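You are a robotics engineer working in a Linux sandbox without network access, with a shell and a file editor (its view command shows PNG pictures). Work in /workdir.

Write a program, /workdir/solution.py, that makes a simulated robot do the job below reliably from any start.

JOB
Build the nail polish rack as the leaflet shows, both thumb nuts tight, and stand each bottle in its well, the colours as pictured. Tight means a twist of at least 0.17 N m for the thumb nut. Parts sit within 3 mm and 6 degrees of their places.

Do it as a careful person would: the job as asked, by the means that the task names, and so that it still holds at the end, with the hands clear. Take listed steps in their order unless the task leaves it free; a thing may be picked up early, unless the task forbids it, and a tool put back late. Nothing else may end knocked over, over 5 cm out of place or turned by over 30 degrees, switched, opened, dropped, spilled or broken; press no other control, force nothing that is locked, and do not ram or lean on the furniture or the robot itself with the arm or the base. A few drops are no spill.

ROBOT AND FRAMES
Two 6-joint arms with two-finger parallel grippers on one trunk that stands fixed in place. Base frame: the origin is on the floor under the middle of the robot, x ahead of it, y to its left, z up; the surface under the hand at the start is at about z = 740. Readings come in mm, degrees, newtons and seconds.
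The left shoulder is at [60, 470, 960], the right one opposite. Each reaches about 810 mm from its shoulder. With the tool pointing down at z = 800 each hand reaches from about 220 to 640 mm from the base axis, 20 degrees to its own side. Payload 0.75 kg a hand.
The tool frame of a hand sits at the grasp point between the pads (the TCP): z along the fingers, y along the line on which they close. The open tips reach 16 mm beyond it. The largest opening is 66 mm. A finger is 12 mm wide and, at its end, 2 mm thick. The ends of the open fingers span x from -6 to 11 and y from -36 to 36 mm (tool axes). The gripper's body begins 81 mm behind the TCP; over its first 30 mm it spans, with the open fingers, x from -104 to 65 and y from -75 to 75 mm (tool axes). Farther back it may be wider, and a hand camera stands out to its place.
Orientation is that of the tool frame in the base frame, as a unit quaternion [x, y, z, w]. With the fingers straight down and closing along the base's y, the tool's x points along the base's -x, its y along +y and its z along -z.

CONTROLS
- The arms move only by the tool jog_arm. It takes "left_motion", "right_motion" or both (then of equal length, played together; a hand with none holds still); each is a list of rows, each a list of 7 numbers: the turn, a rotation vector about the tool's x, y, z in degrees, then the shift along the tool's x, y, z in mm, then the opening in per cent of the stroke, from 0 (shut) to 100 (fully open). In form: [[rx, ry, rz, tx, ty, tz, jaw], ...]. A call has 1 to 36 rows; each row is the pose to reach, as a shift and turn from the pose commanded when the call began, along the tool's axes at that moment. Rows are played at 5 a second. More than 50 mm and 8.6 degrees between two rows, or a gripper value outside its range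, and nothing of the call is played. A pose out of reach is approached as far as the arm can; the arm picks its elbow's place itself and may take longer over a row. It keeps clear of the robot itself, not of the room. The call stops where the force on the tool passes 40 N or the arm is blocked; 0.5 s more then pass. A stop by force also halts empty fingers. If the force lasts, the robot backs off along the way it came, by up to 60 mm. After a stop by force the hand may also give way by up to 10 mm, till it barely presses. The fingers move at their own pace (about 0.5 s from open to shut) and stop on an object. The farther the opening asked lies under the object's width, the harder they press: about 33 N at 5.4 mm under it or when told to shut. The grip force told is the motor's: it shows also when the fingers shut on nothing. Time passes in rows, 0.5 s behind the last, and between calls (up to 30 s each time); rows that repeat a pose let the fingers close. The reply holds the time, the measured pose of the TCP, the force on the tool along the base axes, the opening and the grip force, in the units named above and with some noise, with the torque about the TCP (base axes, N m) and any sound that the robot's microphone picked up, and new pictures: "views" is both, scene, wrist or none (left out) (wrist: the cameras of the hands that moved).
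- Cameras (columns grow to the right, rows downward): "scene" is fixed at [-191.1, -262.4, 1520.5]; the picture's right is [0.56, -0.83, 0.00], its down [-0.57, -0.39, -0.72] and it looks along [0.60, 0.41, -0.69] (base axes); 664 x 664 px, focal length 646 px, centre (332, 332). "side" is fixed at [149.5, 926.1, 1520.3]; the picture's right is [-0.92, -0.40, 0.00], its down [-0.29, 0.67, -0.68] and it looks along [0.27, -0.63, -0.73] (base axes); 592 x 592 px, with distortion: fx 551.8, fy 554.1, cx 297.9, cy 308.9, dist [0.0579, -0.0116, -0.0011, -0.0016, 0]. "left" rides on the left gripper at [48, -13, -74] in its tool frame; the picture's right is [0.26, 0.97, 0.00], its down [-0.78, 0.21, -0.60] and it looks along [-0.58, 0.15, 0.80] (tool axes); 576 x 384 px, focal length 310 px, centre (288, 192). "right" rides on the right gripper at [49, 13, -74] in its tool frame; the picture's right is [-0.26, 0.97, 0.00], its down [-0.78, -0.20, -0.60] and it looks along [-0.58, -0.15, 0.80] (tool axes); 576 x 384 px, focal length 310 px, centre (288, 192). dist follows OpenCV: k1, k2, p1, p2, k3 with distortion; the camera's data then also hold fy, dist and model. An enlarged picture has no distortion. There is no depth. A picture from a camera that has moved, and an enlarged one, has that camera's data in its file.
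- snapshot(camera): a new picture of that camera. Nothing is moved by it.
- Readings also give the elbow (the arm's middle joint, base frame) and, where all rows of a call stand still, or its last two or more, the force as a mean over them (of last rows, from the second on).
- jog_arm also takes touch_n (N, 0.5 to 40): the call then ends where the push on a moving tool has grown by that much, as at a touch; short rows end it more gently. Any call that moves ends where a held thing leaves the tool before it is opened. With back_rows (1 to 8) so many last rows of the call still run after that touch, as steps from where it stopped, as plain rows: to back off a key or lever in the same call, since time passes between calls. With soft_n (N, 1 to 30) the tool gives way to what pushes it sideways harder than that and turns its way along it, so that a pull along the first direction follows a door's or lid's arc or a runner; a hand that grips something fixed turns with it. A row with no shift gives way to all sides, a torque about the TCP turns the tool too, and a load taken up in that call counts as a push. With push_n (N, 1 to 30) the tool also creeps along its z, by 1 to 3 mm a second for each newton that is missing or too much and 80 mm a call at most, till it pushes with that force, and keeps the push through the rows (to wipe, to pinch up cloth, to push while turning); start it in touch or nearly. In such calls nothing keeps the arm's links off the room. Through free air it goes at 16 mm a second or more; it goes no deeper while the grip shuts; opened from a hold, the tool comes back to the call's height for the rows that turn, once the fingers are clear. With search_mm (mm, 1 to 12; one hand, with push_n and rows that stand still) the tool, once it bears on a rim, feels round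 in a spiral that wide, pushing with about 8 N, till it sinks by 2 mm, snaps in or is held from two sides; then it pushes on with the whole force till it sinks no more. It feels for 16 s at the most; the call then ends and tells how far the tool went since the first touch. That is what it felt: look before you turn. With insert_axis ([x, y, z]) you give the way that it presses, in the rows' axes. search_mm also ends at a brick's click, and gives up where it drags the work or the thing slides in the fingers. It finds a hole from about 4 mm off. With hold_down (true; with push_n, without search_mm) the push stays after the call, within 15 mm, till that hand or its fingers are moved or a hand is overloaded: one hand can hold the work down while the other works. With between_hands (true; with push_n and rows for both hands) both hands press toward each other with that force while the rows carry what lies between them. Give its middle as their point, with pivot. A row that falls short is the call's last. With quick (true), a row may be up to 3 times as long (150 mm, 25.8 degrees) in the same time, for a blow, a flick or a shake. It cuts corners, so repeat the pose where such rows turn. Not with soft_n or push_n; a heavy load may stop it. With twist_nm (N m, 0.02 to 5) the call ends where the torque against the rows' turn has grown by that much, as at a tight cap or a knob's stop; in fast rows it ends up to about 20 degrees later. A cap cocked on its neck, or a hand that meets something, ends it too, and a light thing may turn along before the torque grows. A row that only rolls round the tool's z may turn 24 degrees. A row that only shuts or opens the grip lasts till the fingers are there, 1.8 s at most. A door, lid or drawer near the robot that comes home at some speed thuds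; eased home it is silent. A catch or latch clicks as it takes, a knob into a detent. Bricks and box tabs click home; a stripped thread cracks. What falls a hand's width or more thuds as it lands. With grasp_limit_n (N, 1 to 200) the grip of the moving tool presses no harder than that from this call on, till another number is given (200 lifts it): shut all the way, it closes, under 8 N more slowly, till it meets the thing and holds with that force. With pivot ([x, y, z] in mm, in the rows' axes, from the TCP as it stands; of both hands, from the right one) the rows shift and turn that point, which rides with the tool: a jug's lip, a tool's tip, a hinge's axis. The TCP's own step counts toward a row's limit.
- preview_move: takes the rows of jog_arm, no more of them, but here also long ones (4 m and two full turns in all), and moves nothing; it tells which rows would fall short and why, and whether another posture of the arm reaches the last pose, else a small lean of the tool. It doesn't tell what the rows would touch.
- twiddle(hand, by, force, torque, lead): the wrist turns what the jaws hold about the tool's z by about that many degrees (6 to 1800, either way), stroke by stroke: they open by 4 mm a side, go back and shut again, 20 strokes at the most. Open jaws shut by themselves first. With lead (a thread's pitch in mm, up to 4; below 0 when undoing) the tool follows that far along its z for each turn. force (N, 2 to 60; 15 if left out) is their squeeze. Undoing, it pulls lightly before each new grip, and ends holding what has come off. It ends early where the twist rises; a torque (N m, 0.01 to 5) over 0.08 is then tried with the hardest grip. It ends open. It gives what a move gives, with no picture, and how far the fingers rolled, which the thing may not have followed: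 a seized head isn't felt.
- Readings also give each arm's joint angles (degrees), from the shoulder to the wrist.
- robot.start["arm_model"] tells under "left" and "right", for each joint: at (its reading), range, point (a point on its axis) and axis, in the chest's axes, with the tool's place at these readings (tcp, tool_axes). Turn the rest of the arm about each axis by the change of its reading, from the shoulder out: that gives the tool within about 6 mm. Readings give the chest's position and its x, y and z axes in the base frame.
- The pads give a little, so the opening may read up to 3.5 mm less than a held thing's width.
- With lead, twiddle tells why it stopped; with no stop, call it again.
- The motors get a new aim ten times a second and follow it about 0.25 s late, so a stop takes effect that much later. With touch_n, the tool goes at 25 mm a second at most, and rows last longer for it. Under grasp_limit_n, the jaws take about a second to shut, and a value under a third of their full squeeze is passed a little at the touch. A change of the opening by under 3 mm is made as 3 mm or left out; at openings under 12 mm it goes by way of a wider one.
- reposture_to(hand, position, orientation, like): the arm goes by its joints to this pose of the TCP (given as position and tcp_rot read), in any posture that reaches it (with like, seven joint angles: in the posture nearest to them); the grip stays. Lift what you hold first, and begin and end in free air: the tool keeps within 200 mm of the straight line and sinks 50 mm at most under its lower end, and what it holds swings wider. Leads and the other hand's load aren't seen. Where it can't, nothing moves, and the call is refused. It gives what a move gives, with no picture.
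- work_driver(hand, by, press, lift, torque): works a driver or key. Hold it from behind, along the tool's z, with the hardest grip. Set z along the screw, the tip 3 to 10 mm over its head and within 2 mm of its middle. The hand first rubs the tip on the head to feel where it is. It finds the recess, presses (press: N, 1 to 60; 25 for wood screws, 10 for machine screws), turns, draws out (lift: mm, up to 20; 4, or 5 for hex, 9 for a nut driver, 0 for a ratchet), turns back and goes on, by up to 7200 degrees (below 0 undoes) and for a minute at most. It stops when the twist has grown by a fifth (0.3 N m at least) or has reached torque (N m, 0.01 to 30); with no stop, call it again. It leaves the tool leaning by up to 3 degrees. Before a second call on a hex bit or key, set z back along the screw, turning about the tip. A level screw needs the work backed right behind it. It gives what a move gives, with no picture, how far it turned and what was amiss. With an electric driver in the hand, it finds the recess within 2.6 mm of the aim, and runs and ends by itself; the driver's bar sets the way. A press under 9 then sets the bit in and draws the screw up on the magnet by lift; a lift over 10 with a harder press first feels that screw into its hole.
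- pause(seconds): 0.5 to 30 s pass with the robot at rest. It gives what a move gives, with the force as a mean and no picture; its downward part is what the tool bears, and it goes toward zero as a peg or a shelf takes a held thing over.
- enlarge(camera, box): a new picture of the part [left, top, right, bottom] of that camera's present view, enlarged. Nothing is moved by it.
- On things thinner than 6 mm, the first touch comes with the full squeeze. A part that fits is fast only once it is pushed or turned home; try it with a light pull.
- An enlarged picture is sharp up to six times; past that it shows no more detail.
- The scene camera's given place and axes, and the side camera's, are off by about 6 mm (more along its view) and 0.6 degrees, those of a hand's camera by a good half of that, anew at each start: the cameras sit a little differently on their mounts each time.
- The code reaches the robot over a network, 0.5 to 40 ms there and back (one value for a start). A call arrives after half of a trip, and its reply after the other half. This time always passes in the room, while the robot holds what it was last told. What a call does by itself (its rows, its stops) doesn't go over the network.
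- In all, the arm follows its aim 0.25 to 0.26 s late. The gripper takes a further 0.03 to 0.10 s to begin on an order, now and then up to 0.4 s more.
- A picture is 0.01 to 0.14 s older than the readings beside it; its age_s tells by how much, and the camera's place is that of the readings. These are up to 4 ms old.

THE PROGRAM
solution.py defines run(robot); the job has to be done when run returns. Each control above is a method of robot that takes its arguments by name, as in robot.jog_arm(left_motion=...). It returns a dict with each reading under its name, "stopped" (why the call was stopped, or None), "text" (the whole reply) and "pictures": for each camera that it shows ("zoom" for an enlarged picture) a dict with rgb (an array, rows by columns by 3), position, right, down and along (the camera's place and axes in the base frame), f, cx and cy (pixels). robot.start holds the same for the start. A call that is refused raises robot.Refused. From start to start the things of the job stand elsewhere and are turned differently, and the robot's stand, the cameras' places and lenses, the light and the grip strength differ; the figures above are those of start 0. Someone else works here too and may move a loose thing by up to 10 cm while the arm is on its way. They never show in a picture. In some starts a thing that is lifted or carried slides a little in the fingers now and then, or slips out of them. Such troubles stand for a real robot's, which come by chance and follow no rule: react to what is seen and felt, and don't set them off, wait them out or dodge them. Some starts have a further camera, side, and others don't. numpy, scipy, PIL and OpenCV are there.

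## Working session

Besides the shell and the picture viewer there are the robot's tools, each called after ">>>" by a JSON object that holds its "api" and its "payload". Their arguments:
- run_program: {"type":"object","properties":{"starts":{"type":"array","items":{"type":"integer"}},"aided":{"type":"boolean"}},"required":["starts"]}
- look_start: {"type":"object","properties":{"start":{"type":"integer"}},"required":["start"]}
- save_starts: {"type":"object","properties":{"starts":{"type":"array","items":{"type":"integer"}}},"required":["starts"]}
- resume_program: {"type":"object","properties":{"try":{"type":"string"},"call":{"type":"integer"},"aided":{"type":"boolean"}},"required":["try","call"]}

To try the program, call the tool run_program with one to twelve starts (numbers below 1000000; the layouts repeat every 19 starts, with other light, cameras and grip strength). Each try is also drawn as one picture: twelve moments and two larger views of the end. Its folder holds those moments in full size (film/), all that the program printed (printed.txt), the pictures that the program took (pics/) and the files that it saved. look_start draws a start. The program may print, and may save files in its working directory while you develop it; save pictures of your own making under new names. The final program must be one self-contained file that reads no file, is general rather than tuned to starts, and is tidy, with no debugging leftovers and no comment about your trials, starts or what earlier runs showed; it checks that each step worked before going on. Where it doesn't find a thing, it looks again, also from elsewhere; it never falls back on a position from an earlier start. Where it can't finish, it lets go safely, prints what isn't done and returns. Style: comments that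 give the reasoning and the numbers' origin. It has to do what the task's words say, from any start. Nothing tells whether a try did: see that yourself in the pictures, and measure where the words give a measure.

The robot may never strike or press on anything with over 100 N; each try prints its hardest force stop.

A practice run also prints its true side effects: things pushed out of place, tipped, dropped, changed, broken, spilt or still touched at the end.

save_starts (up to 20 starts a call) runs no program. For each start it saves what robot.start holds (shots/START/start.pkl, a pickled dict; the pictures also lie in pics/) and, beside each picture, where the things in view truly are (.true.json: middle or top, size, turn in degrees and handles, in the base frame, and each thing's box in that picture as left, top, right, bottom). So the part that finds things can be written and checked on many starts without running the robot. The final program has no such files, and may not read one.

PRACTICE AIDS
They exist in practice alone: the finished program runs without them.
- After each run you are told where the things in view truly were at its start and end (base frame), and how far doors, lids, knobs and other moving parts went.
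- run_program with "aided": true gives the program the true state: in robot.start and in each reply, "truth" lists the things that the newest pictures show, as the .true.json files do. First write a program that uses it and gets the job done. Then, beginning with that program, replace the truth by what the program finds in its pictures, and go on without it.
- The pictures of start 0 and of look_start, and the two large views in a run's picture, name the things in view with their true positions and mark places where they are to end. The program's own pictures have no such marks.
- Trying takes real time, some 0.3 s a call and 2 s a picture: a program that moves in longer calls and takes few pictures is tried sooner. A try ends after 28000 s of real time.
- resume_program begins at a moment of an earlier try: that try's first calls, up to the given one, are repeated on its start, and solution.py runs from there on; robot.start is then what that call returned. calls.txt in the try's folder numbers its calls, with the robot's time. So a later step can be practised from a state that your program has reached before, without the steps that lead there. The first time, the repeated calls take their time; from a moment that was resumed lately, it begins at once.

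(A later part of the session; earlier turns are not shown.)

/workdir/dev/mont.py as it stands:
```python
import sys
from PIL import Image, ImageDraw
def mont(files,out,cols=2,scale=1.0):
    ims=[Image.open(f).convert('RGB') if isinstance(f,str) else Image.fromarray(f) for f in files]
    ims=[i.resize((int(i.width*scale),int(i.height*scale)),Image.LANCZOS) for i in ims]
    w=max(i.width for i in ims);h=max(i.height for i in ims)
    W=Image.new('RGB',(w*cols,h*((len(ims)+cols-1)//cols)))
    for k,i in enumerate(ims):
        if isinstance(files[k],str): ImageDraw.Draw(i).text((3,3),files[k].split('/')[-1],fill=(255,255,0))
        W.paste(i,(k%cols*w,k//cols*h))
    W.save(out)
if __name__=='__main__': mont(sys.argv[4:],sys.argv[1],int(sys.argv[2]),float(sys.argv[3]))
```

>>> {"api": "resume_program", "payload": {"try": "runs/011_start0", "call": 57, "aided": true}}

```text
start 0: the program ran to its end; ended at 260 s after 70 calls; force stops 0; side effects: rack nut0 is still touched; picture: runs/012_start0/film.png
truly, at the start (base frame, mm): rack base middle [346.0, 21.0, 751.0], turned 7.0 degrees; stepped rack side middle [362.0, 339.0, 804.0], turned -107.0 degrees; rack tier middle [432.0, 644.0, 749.0], turned 16.0 degrees; stepped rack side middle [342.0, 276.0, 804.0], turned -107.0 degrees; rack tier middle [461.0, 505.0, 749.0], turned -166.0 degrees; red nail polish middle [475.0, -173.0, 779.0], turned -106.0 degrees; pink nail polish middle [378.0, -121.0, 779.0], turned 0.0 degrees; white nail polish middle [237.0, 217.0, 779.0], turned 38.0 degrees; orange nail polish middle [336.0, -194.0, 779.0], turned 9.0 degrees; yellow nail polish middle [431.0, -241.0, 779.0], turned 22.0 degrees; green nail polish middle [595.0, -163.0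, 779.0], turned 95.0 degrees; blue nail polish middle [458.0, -118.0, 779.0], turned 22.0 degrees; purple nail polish middle [538.0, -57.0, 779.0], turned 121.0 degrees; black nail polish middle [587.0, 47.0, 779.0], turned -43.0 degrees; thumb nut middle [398.0, 158.0, 746.0], turned 147.0 degrees; thumb nut middle [350.0, 159.0, 746.0], turned 74.0 degrees
truly, at the end (base frame, mm): rack base middle [346.0, 21.0, 751.0], turned 7.0 degrees; stepped rack side middle [437.0, 53.0, 809.0], turned 7.0 degrees; rack tier middle [342.0, -31.0, 771.0], turned 6.0 degrees; stepped rack side middle [249.0, 31.0, 808.0], turned 7.0 degrees; rack tier middle [340.0, 66.0, 847.0], turned -173.0 degrees; red nail polish middle [475.0, -173.0, 779.0], turned -106.0 degrees; pink nail polish middle [378.0, -121.0, 779.0], turned 0.0 degrees; white nail polish middle [237.0, 217.0, 779.0], turned 38.0 degrees; orange nail polish middle [336.0, -194.0, 779.0], turned 9.0 degrees; yellow nail polish middle [431.0, -241.0, 779.0], turned 22.0 degrees; green nail polish middle [595.0, -163.0, 779.0], turned 95.0 degrees; blue nail polish middle [458.0, -118.0, 779.0], turned 22.0 degrees; purple nail polish middle [538.0, -57.0, 779.0], turned 121.0 degrees; black nail polish middle [587.0, 47.0, 779.0], turned -43.0 degrees; thumb nut middle [242.0, 44.0, 865.0], turned -29.0 degrees; thumb nut middle [350.0, 159.0, 746.0], turned 74.0 degrees
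 {'stopped': 'the jaws are shut, and hold nothing', 'time': 256.2, 'fingers rolled': 0.0, 'strokes': 0} 
right_gripper_force: 0.1
right_joint angles: [-14.6, -15.6, 0.0, 111.5, -0.1, 83.4, 0.3]
right_elbow: [37.0, -464.0, 1265.1]
chest position: [-0.2, 0.1, 959.9]
chest axes: [[1.0, 0.0, 0.0], [0.0, 1.0, 0.0], [0.0, 0.0, 1.0]]
fingers rolled: 0.0
strokes: 0
stopped: the jaws are shut, and hold nothing
[ 2.38 -4.92 16.94  0.65 -0.54 29.01] 0.0
   TRUE {'name': 'rack base', 'centre': [346.0, 21.0, 751.0], 'yaw': 7.0, 'tilt': 0, 'foot_top_z': [740.0, 762.0]}
   TRUE {'name': 'thumb nut', 'centre': [241.0, 44.0, 865.0], 'yaw': -29.0, 'tilt': 27, 'foot_top_z': [852.0, 878.0]}
   TRUE {'name': 'thumb nut', 'centre': [350.0, 159.0, 746.0], 'yaw': 74.0, 'tilt': 0, 'foot_top_z': [740.0, 753.0]}
258.3 the jaws are shut, and hold nothing {'stopped': 'the jaws are shut, and hold nothing', 'time': 258.3, 'fingers rolled': 0.0, 'strokes': 0} 
right_gripper_force: 0.0
right_joint angles: [-14.6, -15.6, 0.0, 111.5, -0.1, 83.4, 0.3]
right_elbow: [37.0, -464.0, 1265.1]
chest position: [-0.2, 0.1, 959.9]
chest axes: [[1.0, 0.0, 0.0], [0.0, 1.0, 0.0], [0.0, 0.0, 1.0]]
fingers rolled: 0.0
strokes: 0
stopped: the jaws are shut, and hold nothing
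[ 2.5  -5.   16.96  0.66 -0.55 29.02] 0.0
   TRUE {'name': 'rack base', 'centre': [346.0, 21.0, 751.0], 'yaw': 7.0, 'tilt': 0, 'foot_top_z': [740.0, 762.0]}
   TRUE {'name': 'thumb nut', 'centre': [241.0, 44.0, 865.0], 'yaw': -29.0, 'tilt': 27, 'foot_top_z': [852.0, 878.0]}
   TRUE {'name': 'thumb nut', 'centre': [350.0, 159.0, 746.0], 'yaw': 74.0, 'tilt': 0, 'foot_top_z': [740.0, 753.0]}
260.4 the jaws are shut, and hold nothing {'stopped': 'the jaws are shut, and hold nothing', 'time': 260.4, 'fingers rolled': 0.0, 'strokes': 0} 
right_gripper_force: 0.0
right_joint angles: [-14.6, -15.6, 0.0, 111.5, -0.1, 83.4, 0.3]
right_elbow: [37.0, -464.0, 1265.1]
chest position: [-0.2, 0.1, 959.9]
chest axes: [[1.0, 0.0, 0.0], [0.0, 1.0, 0.0], [0.0, 0.0, 1.0]]
fingers rolled: 0.0
strokes: 0
stopped: the jaws are shut, and hold nothing
[ 2.5  -4.96 16.94  0.68 -0.56 29.01] 0.0
   TRUE {'name': 'rack base', 'centre': [346.0, 21.0, 751.0], 'yaw': 7.0, 'tilt': 0, 'foot_top_z': [740.0, 762.0]}
   TRUE {'name': 'thumb nut', 'centre': [242.0, 44.0, 865.0], 'yaw': -29.0, 'tilt': 27, 'foot_top_z': [852.0, 878.0]}
   TRUE {'name': 'thumb nut', 'centre': [350.0, 159.0, 746.0], 'yaw': 74.0, 'tilt': 0, 'foot_top_z': [740.0, 753.0]}
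real 329 sim None calls 71
```

```bash
cd /workdir; grep -v -e '^right_' -e '^chest' -e 'pic ' runs/012_start0/printed.txt | cut -c1-170 | head -62; python3 dev/mont.py /tmp/m.png 3 0.68 runs/012_start0/d00{1,2,3,5,6,7}.jpg runs/012_start0/d01{2,3,5}.jpg
```

```text
4.932400124188472
   fit 0.81 110 [ 0.75 -4.5   0.95  0.12 -0.22  0.24]
opening 43.6 [ 0.73 -0.49  1.03 -0.14 -0.11 -0.23]
   fit 0.73 96 [ 1.13  0.05 -0.2   0.08 -1.05  0.03]
   fit 0.84 76 [ 0.95 -0.61  0.34 -0.15 -0.84  0.04]
   fit 0.71 94 [-0.05  0.06  0.04 -0.04 -0.02  0.02]
   fit 0.81 72 [-0.04 -0.01  0.01 -0.15 -0.28 -0.09]
settle 0.29069898415052897
10 [ 1.67 -1.69 16.25 -0.65 -0.44 -0.14] [-0.3, -0.5, 6.9]
-3 [ 3.06 -2.81 16.19 -1.22 -1.01 -0.28] [-1.9, 4.8, 19.1]
   fit 0.48 157 [ 0.37 -0.07 -0.32 -0.43 -0.01 -0.6 ]
   TRUE {'name': 'rack base', 'centre': [346.0, 21.0, 751.0], 'yaw': 7.0, 'tilt': 0, 'foot_top_z': [740.0, 762.0]}
   TRUE {'name': 'rack tier', 'centre': [348.0, 8.0, 813.0], 'yaw': 6.0, 'tilt': 39, 'foot_top_z': [792.0, 834.0]}
   TRUE {'name': 'rack tier', 'centre': [461.0, 505.0, 749.0], 'yaw': -166.0, 'tilt': 0, 'foot_top_z': [740.0, 758.0]}
4.866164007456807
   fit 0.76 100 [-0.16 -4.99  0.91  0.09 -0.17 -0.22]
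opening 43.6 [ 0.05 -0.22  0.1   0.15  0.09  0.22]
   fit 0.73 96 [ 0.72 -0.06 -0.33  0.26 -0.82  0.05]
   fit 0.36 34 [-0.49  0.14  0.17 -0.13  0.01 -0.39]
   fit 0.8 105 [ 0.08 -0.08 -0.09  0.32  0.15 -0.02]
   fit 0.3 26 [-0.93 -0.42 -0.05 -0.02  0.02  0.14]
settle 0.4948040408367307
24 [ 0.4  -0.02 24.33  0.07 -0.08  0.14] [1.1, -0.8, 1.6]
-3 [ 1.44 -0.21  0.67 -0.03 -0.33  0.13] [0.9, 2.2, 11.5]
   fit 0.5 153 [ 0.5   0.75 -0.47  0.51  0.44 -0.27]
   TRUE {'name': 'rack base', 'centre': [346.0, 21.0, 751.0], 'yaw': 7.0, 'tilt': 0, 'foot_top_z': [740.0, 762.0]}
   TRUE {'name': 'rack tier', 'centre': [348.0, 8.0, 813.0], 'yaw': 7.0, 'tilt': 39, 'foot_top_z': [792.0, 834.0]}
   TRUE {'name': 'rack tier', 'centre': [342.0, 65.0, 847.0], 'yaw': -174.0, 'tilt': 0, 'foot_top_z': [838.0, 856.0]}
STATE s1 99
53.82735605996891
   fit 0.84 48 [-5.81 -3.33 -1.35 -0.04 -0.06 -0.  ]
opening 23.8 [ 0.32 -0.62 -0.37  0.06 -0.17  0.07]
   fit 0.38 17 [ 0.47 -0.47 -4.97 -0.14 -2.15 -0.01]
   fit 0.74 246 [-0.39  0.13 -0.14 -0.31  0.47  0.1 ]
   fit 0.39 17 [ 0.78 -0.68 -5.66 -0.09 -2.86 -0.01]
   fit 0.63 184 [ 0.11 -0.04 -0.06 -0.11  0.07  0.07]
settle 0.4471505433665866
[ 0.71 -0.56  9.59  0.05 -0.21 -0.11] [0.0, -0.6, 10.9] [ 1.37  0.03 19.88]
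   TRUE {'name': 'thumb nut', 'centre': [248.0, 52.0, 873.0], 'yaw': 108.0, 'tilt': 0, 'foot_top_z': [867.0, 880.0]}
   TRUE {'name': 'thumb nut', 'centre': [350.0, 159.0, 746.0], 'yaw': 74.0, 'tilt': 0, 'foot_top_z': [740.0, 753.0]}
STATE s2 119
254.1 the grip shut on nothing {'stopped': 'the grip shut on nothing', 'time': 254.1, 'fingers rolled': 150.0, 'strokes': 2} ing: 66.1
fingers rolled: 150.0
strokes: 2
stopped: the grip shut on nothing
[ 2.43 -4.86 17.11  0.63 -0.53 29.03] 0.0
   TRUE {'name': 'rack base', 'centre': [346.0, 21.0, 751.0], 'yaw': 7.0, 'tilt': 0, 'foot_top_z': [740.0, 762.0]}
   TRUE {'name': 'thumb nut', 'centre': [241.0, 44.0, 865.0], 'yaw': -29.0, 'tilt': 27, 'foot_top_z': [852.0, 878.0]}
   TRUE {'name': 'thumb nut', 'centre': [350.0, 159.0, 746.0], 'yaw': 74.0, 'tilt': 0, 'foot_top_z': [740.0, 753.0]}
256.2 the jaws are shut, and hold nothing {'stopped': 'the jaws are shut, and hold nothing', 'time': 256.2, 'fingers rolled': 0.0, 'strokes': 0} 
fingers rolled: 0.0
strokes: 0
stopped: the jaws are shut, and hold nothing
[ 2.38 -4.92 16.94  0.65 -0.54 29.01] 0.0
   TRUE {'name': 'rack base', 'centre': [346.0, 21.0, 751.0], 'yaw': 7.0, 'tilt': 0, 'foot_top_z': [740.0, 762.0]}
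   TRUE {'name': 'thumb nut', 'centre': [241.0, 44.0, 865.0], 'yaw': -29.0, 'tilt': 27, 'foot_top_z': [852.0, 878.0]}
   TRUE {'name': 'thumb nut', 'centre': [350.0, 159.0, 746.0], 'yaw': 74.0, 'tilt': 0, 'foot_top_z': [740.0, 753.0]}
258.3 the jaws are shut, and hold nothing {'stopped': 'the jaws are shut, and hold nothing', 'time': 258.3, 'fingers rolled': 0.0, 'strokes': 0} 
fingers rolled: 0.0
strokes: 0
stopped: the jaws are shut, and hold nothing
[ 2.5  -5.   16.96  0.66 -0.55 29.02] 0.0
```

View /tmp/m.png

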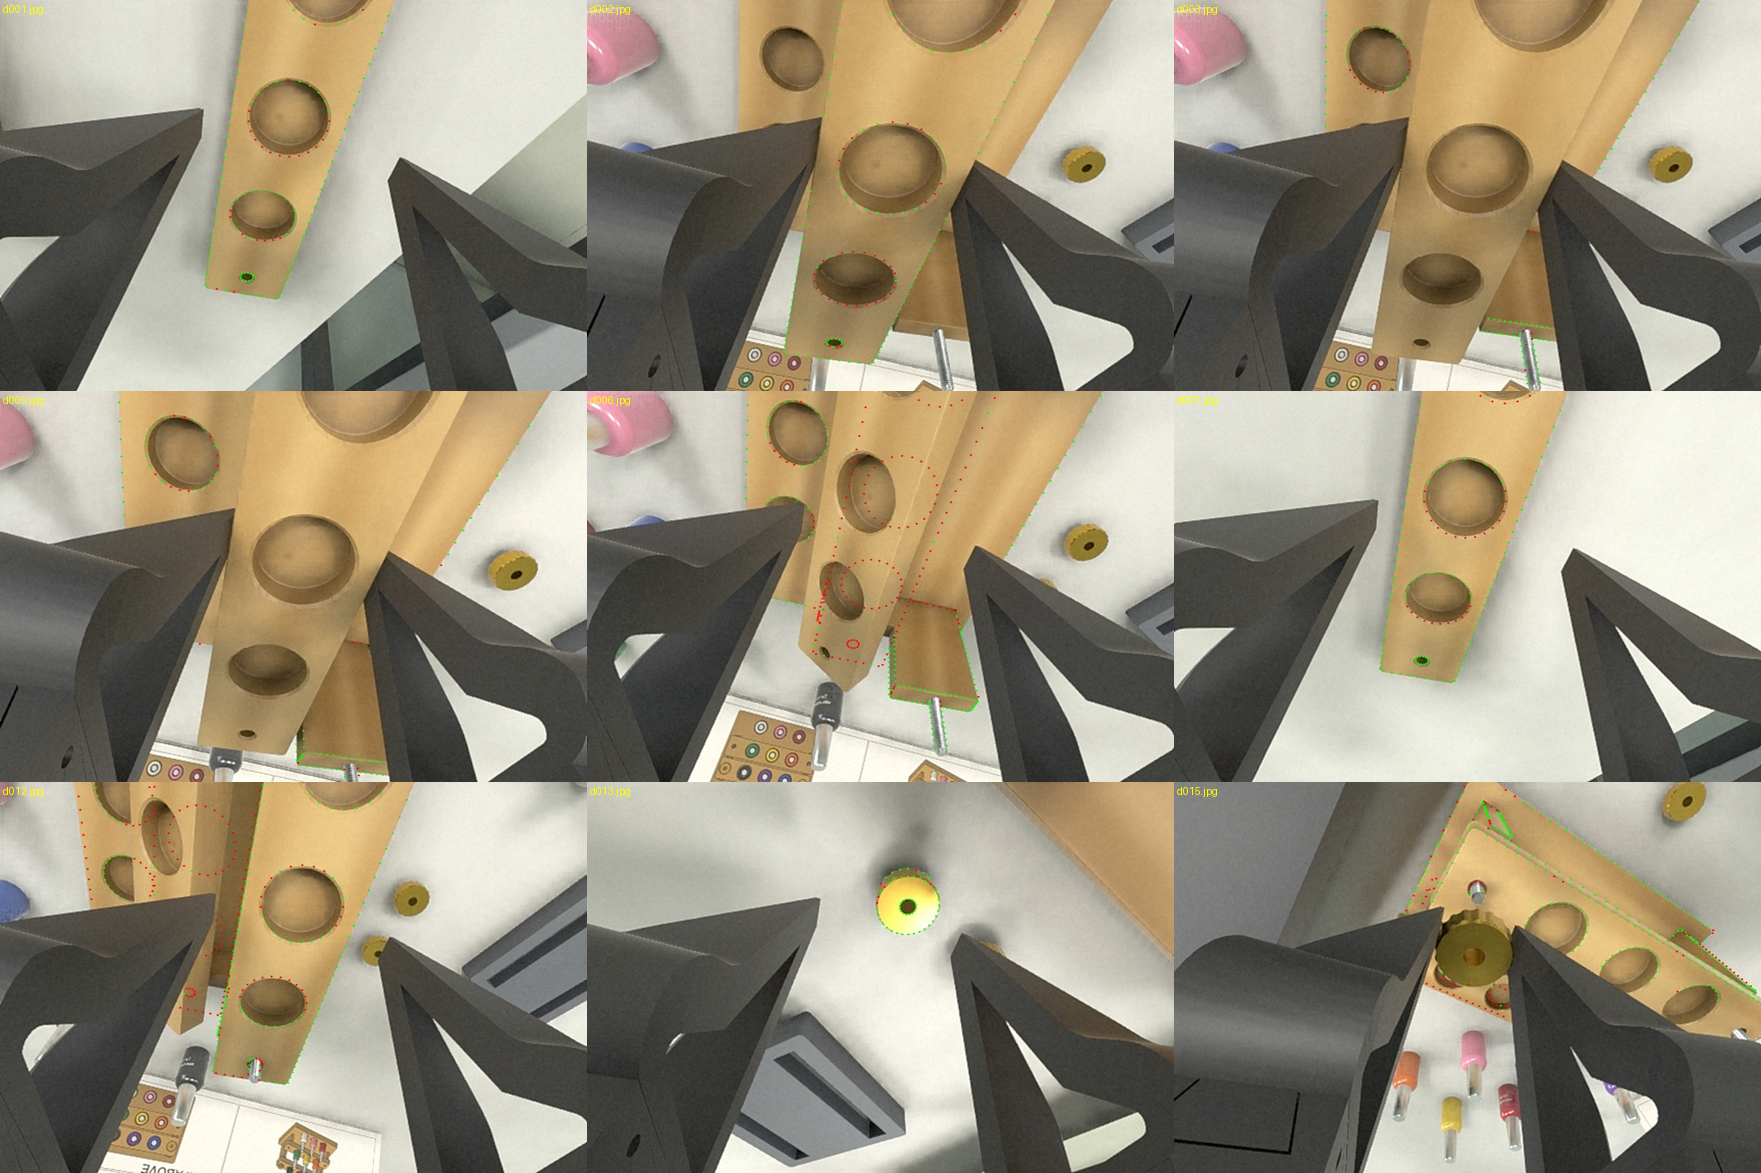

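```bash
cd /workdir; ls; wc -l src/* dev/*; cat src/10_geometry.py src/20_shapes.py
```

```text
__pycache__
dev
pics
runs
shots
solution.py
src
start0
  149 src/10_geometry.py
  152 src/20_shapes.py
  159 src/30_fitting.py
  177 src/50_arm.py
  173 src/60_world.py
  117 src/70_handling.py
    2 dev/b.sh
   24 dev/e1.py
   35 dev/e2.py
   33 dev/e3.py
   19 dev/e4.py
   25 dev/e5.py
   28 dev/e6.py
   22 dev/e7.py
   51 dev/explib.py
   32 dev/kin.py
   30 dev/lay.py
   25 dev/lib.py
   12 dev/mont.py
   17 dev/rec.py
   63 dev/truth.py
   82 dev/v0.py
 1427 total
import copy
import itertools
import math

import cv2
import numpy as np
from scipy.optimize import least_squares, linear_sum_assignment
from scipy.spatial.transform import Rotation

TABLE = 740.0
HANDS = ('left', 'right')
X, Y, Z = np.eye(3)


class Trouble(Exception):
    """A step has not worked; the caller looks again and retries."""


# ------------------------------------------------------------------ frames
# Poses are 4 x 4 matrices in mm; angles are in degrees throughout.

def turn(axis, angle):
    """Rotation matrix about coordinate axis 0, 1 or 2."""
    c, s = math.cos(math.radians(angle)), math.sin(math.radians(angle))
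    i, j = (axis + 1) % 3, (axis + 2) % 3
    R = np.eye(3)
    R[i, i], R[i, j], R[j, i], R[j, j] = c, -s, s, c
    return R


def frame(p=(0, 0, 0), R=None, yaw=0.0):
    T = np.eye(4)
    T[:3, :3] = turn(2, yaw) if R is None else R
    T[:3, 3] = p
    return T


def inv(T):
    return frame(-T[:3, :3].T @ T[:3, 3], T[:3, :3].T)


def put(T, points):
    return np.asarray(points, float) @ T[:3, :3].T + T[:3, 3]


def nudge(T, v):
    """T shifted by v[:3] and turned about its own origin by the rotation vector v[3:]."""
    R = cv2.Rodrigues(np.radians(np.asarray(v[3:], float)))[0]
    return frame(T[:3, 3] + v[:3], R @ T[:3, :3])


def gap(A, B):
    """The v for which nudge(B, v) is A."""
    return np.r_[A[:3, 3] - B[:3, 3],
                 Rotation.from_matrix(A[:3, :3] @ B[:3, :3].T).as_rotvec(degrees=True)]


def raised(T, dz):
    return frame(T[:3, 3] + dz * Z, T[:3, :3])


def yaw_of(T):
    return math.degrees(math.atan2(T[1, 0], T[0, 0]))


def lean_of(T):
    return math.degrees(math.acos(min(1.0, T[2, 2])))


def upright(T, z=None):
    return frame((T[0, 3], T[1, 3], T[2, 3] if z is None else z), yaw=yaw_of(T))


def wrap(angle):
    return (angle + 180) % 360 - 180


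def size(v):
    return float(np.linalg.norm(v))


def unit(v):
    return v / np.maximum(np.linalg.norm(v, axis=-1, keepdims=True), 1e-9)


def apart(A, B):
    """Distance between two poses as seen from above."""
    return size(A[:2, 3] - B[:2, 3])


def down(heading, tilt=0.0):
    """Tool axes with the fingers down. The hand camera looks towards `heading`,
    and a positive tilt swings the fingers that way too."""
    return turn(2, heading) @ np.diag([-1.0, 1, -1]) @ turn(1, -tilt)


# -------------------------------------------------------------- kinematics
# Link lengths and ranges are those of robot.start["arm_model"].

SENSE = {'left': -1, 'right': 1}
SHOULDER = {'left': np.array([60.0, 470, 960]), 'right': np.array([60.0, -470, 960])}
UPPER_ARM, FOREARM, HAND = np.array([59.55, 0, 300]), 300.0, 199.8
# Some degrees inside the ranges, so that corrections still fit. The elbow is
# straight at 11 degrees and the wrist at 0; near these the joints swing wildly.
JOINT_LOW = np.array([-165, -95, 30, -150, 12, -168])
JOINT_HIGH = np.array([165, 66, 160, 150, 121, 168])


def chain(hand, q):
    """Tool pose, elbow, wrist centre and the six joint axes."""
    s = SENSE[hand]
    R1 = turn(2, s * q[0])
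    R2 = R1 @ turn(1, q[1])
    R3 = R2 @ turn(1, q[2])
    R4 = R3 @ turn(2, s * q[3])
    R5 = R4 @ turn(1, q[4])
    R6 = R5 @ turn(2, s * q[5])
    elbow = SHOULDER[hand] + R2 @ UPPER_ARM
    wrist = elbow + FOREARM * R3[:, 2]
    axes = np.array([s * Z, R1[:, 1], R1[:, 1], s * R3[:, 2], R4[:, 1], s * R5[:, 2]])
    return frame(wrist + HAND * R6[:, 2], R6), elbow, wrist, axes


def tool_at(hand, q):
    return chain(hand, q)[0]


def jacobian(hand, q, point):
    """Shift of a point that rides on the tool, and the tool's turn, per degree of each joint."""
    _, elbow, wrist, axes = chain(hand, q)
    pivots = np.array([SHOULDER[hand], SHOULDER[hand], elbow, wrist, wrist, wrist])
    return np.vstack([np.radians(np.cross(axes, point - pivots)).T, axes.T])


def joints_for(hand, T):
    """The elbow-up joint angles for a tool pose, or None beyond the arm's length."""
    s = SENSE[hand]
    w = T[:3, 3] - HAND * T[:3, 2] - SHOULDER[hand]
    upper, crank = size(UPPER_ARM), math.atan2(UPPER_ARM[0], UPPER_ARM[2])
    c = (w @ w - upper ** 2 - FOREARM ** 2) / (2 * upper * FOREARM)
    if abs(c) > 1:
        return None
    bend = math.acos(c)
    swing = (math.atan2(math.hypot(w[0], w[1]), w[2])
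             - math.atan2(FOREARM * math.sin(bend), upper + FOREARM * c))
    waist = math.atan2(w[1], w[0])
    M = (turn(2, math.degrees(waist)) @ turn(1, math.degrees(swing + bend))).T @ T[:3, :3]
    return np.degrees([s * waist, swing - crank, bend + crank, s * math.atan2(M[1, 2], M[0, 2]),
                       math.acos(np.clip(M[2, 2], -1, 1)), s * math.atan2(M[2, 1], -M[2, 0])])


# ------------------------------------------------------------------ shapes
# A row of an edge table is: point, tangent, the normals of the two faces that
# meet there, and a flag for the rim of a hole, which is darker on its inside.

def line(a, b, face, wall=(0, 0, 0), rim=0, step=5.0):
    a, b = np.array(a, float), np.array(b, float)
    n = max(3, round(size(b - a) / step))
    inset = min(0.2, 2.0 / size(b - a))  # corners are rounded or blurred
    points = a + (b - a) * np.linspace(inset, 1 - inset, n)[:, None]
    return np.hstack([points, np.tile(np.r_[unit(b - a), face, wall, rim], (n, 1))])


def circle(centre, r, face=Z, rim=0, n=24):
    a = np.arange(n) * 2 * np.pi / n
    out = np.c_[np.cos(a), np.sin(a), np.zeros(n)]
    return np.c_[centre + r * out, np.cross(Z, out), np.tile(face, (n, 1)),
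                 -out if rim else out, np.full(n, rim)]


def rectangle(x0, x1, y0, y1, z, face=Z, rim=0, step=5.0):
    s = -1 if rim else 1
    return np.vstack([line((x0, y0, z), (x1, y0, z), face, -s * Y, rim, step),
                      line((x0, y1, z), (x1, y1, z), face, s * Y, rim, step),
                      line((x0, y0, z), (x0, y1, z), face, -s * X, rim, step),
                      line((x1, y0, z), (x1, y1, z), face, s * X, rim, step)])


def block(x0, x1, y0, y1, z0, z1):
    """A solid: its pose, its half sizes and whether it is round about its z."""
    return (frame(((x0 + x1) / 2, (y0 + y1) / 2, (z0 + z1) / 2)),
            np.array([x1 - x0, y1 - y0, z1 - z0]) / 2, False)


def post(x, y, r, z0, z1):
    return block(x - r, x + r, y - r, y + r, z0, z1)[:2] + (True,)


def moved(T, solids):
    return [(T @ S, half, is_round) for S, half, is_round in solids]


def moved_edges(T, E):
    turned = (E[:, 3:12].reshape(-1, 3) @ T[:3, :3].T).reshape(-1, 9)
    return np.c_[put(T, E[:, :3]), turned, E[:, 12]]


class Shape:
    """Sharp edges, the outlines of turned parts (x, y, z0, r0, z1, r1), and solids."""

    def __init__(self, edges, solids, cones=()):
        self.sharp, self.solids, self.cones = np.vstack(edges), solids, list(cones)

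    def edges(self, T, eye):
        """The edges that face the eye when the shape has the pose T."""
        e = put(inv(T), eye)
        rows = [self.sharp]
        for x, y, z0, r0, z1, r1 in self.cones:
            d = np.array([e[0] - x, e[1] - y, 0])
            k = (r0 + (r1 - r0) * (e[2] - z0) / (z1 - z0)) / max(size(d), 1e-6)
            for s in (1, -1) if abs(k) < 0.9 else ():
                out = k * unit(d) + s * math.sqrt(1 - k * k) * np.cross(Z, unit(d))
                rows.append(line((x, y, z0) + r0 * out, (x, y, z1) + r1 * out,
                                 unit(e - (x, y, z0)), out, step=3.0))
        E = np.vstack(rows)
        sight = unit(e - E[:, :3])
        facing = np.maximum((sight * E[:, 6:9]).sum(1), (sight * E[:, 9:12]).sum(1))
        return moved_edges(T, E[facing > 0.03])


def joined(parts):
    """One rigid shape from (shape, pose) pairs; the poses may only turn about z."""
    cones = [(*put(T, (x, y, z0)), r0, z1 + T[2, 3], r1)
             for shape, T in parts for x, y, z0, r0, z1, r1 in shape.cones]
    return Shape([moved_edges(T, shape.sharp) for shape, T in parts],
                 [solid for shape, T in parts for solid in moved(T, shape.solids)], cones)


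def hidden(points, eye, solids, grow):
    """Which points have one of the solids, grown by `grow`, between them and the eye."""
    out = np.zeros(len(points), bool)
    for T, half, is_round in solids:
        p = (points - T[:3, 3]) @ T[:3, :3]
        d = (eye - T[:3, 3]) @ T[:3, :3] - p + 1e-9
        half = half + grow
        a, b = (-half - p) / d, (half - p) / d
        first, last = np.minimum(a, b).max(1), np.maximum(a, b).min(1)
        if is_round:
            dd, pd = (d[:, :2] ** 2).sum(1), (p[:, :2] * d[:, :2]).sum(1)
            root = np.sqrt(np.maximum(pd ** 2 - dd * ((p[:, :2] ** 2).sum(1) - half[0] ** 2), 0))
            first, last = np.maximum(first, (-pd - root) / dd), np.minimum(last, (root - pd) / dd)
        out |= np.maximum(first, 0) < np.minimum(last, 1)
    return out


def clearance(points, solids):
    """Each point's distance from the nearest solid; negative inside."""
    best = np.full(len(points), 1e3)
    for T, half, is_round in solids:
        p = np.abs((points - T[:3, 3]) @ T[:3, :3])
        d = np.c_[np.hypot(p[:, 0], p[:, 1]) - half[0], p[:, 2] - half[2]] if is_round else p - half
        best = np.minimum(best, np.sqrt((np.maximum(d, 0) ** 2).sum(1)) + np.minimum(d.max(1), 0))
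    return best


# The parts of the kit, measured in close pictures. Each has its origin in the
# middle of its underside; the rack's x runs from left to right, its y to the back.
COLUMNS = (-50.0, 0.0, 50.0)
WELL_R = 15.6      # at the rim, with its chamfer
BASE_TOP, FRONT_Y = 22.0, -57.0
SLOT_X, SLOT_Y, SLOT_FLOOR = 95.0, 21.5, 10.0
STEP_LOW, STEP_HIGH, PIN_Y, PIN_TOP, STUD_TOP = 41.0, 87.0, 24.0, 57.0, 117.0
TIER_TOP, NUT_TOP, BOTTLE_TOP = 18.0, 13.0, 78.0
HOLDER_X, HOLDER_FLOOR, HOLDER_TOP = 33.0, 6.0, 17.0

BASE = Shape(
    [rectangle(-115, 115, -82.5, 82.5, BASE_TOP, step=7), rectangle(-115, 115, -82.5, 82.5, 0, -Z, step=10)]
    + [circle((x, FRONT_Y, BASE_TOP), WELL_R, rim=1) for x in COLUMNS]
    + [rectangle(x - 6.4, x + 6.4, SLOT_Y - 48.4, SLOT_Y + 48.4, BASE_TOP, rim=1) for x in (-SLOT_X, SLOT_X)],
    [block(-115, 115, -82.5, 82.5, 0, BASE_TOP)])

SIDE = Shape(
    [line((s * 6, a, h), (s * 6, b, h), Z, s * X, step=3)
     for s in (-1, 1) for a, b, h in ((-48, 0, STEP_LOW), (0, 48, STEP_HIGH))]
    + [line((s * 6, -48, 0), (s * 6, 48, 0), -Z, s * X) for s in (-1, 1)]
    + [line((s * 6, y, a), (s * 6, y, b), s * X, out * Y, step=4) for s in (-1, 1)
       for y, a, b, out in ((-48, 0, STEP_LOW, -1), (0, STEP_LOW, STEP_HIGH, -1), (48, 0, STEP_HIGH, 1))]
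    + [line((-6, y, h), (6, y, h), up * Z, out * Y, step=2) for y, h, up, out in (
        (-48, 0, -1, -1), (48, 0, -1, 1), (-48, STEP_LOW, 1, -1), (0, STEP_HIGH, 1, -1), (48, STEP_HIGH, 1, 1))],
    [block(-6, 6, -48, 48, 0, STEP_LOW), block(-6, 6, 0, 48, 0, STEP_HIGH),
     post(0, -PIN_Y, 3, STEP_LOW, PIN_TOP), post(0, PIN_Y, 3, STEP_HIGH, STUD_TOP)],
    [(0, -PIN_Y, STEP_LOW, 3, PIN_TOP - 2, 3), (0, PIN_Y, STEP_HIGH, 3, STUD_TOP - 2, 3)])

TIER = Shape(
    [rectangle(-110, 110, -22, 22, TIER_TOP), rectangle(-110, 110, -22, 22, 0, -Z, step=8)]
    + [circle((x, 0, TIER_TOP), WELL_R, rim=1) for x in COLUMNS]
    + [circle((x, 0, TIER_TOP), 3.5, rim=1, n=12) for x in (-SLOT_X, SLOT_X)],
    [block(-110, 110, -22, 22, 0, TIER_TOP)])

NUT = Shape([circle((0, 0, NUT_TOP), 12.3, n=32), circle((0, 0, NUT_TOP), 3.25, rim=1, n=16),
             circle((0, 0, 4.5), 12.4, -Z)],
            [post(0, 0, 12.3, 4.5, NUT_TOP), post(0, 0, 7, 0, 4.5)])

BOTTLE = Shape(
    [circle((0, 0, BOTTLE_TOP), 6.3, n=20), circle((0, 0, 43), 8.1, -Z), circle((0, 0, 35), 14.4, n=32),
     circle((0, 0, 1), 14.4, -Z)],
    [post(0, 0, 14.5, 0, 35), post(0, 0, 11.5, 35, 40), post(0, 0, 8, 40, 58), post(0, 0, 7, 58, BOTTLE_TOP)],
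    [(0, 0, 1, 14.5, 35, 14.5), (0, 0, 43, 8.1, 77, 6.8)])

HOLDER = Shape([rectangle(-52, 52, -58, 58, HOLDER_TOP), rectangle(-52, 52, -58, 58, 0, -Z, step=8)],
               [block(-52, 52, -58, 58, 0, HOLDER_TOP)])
```

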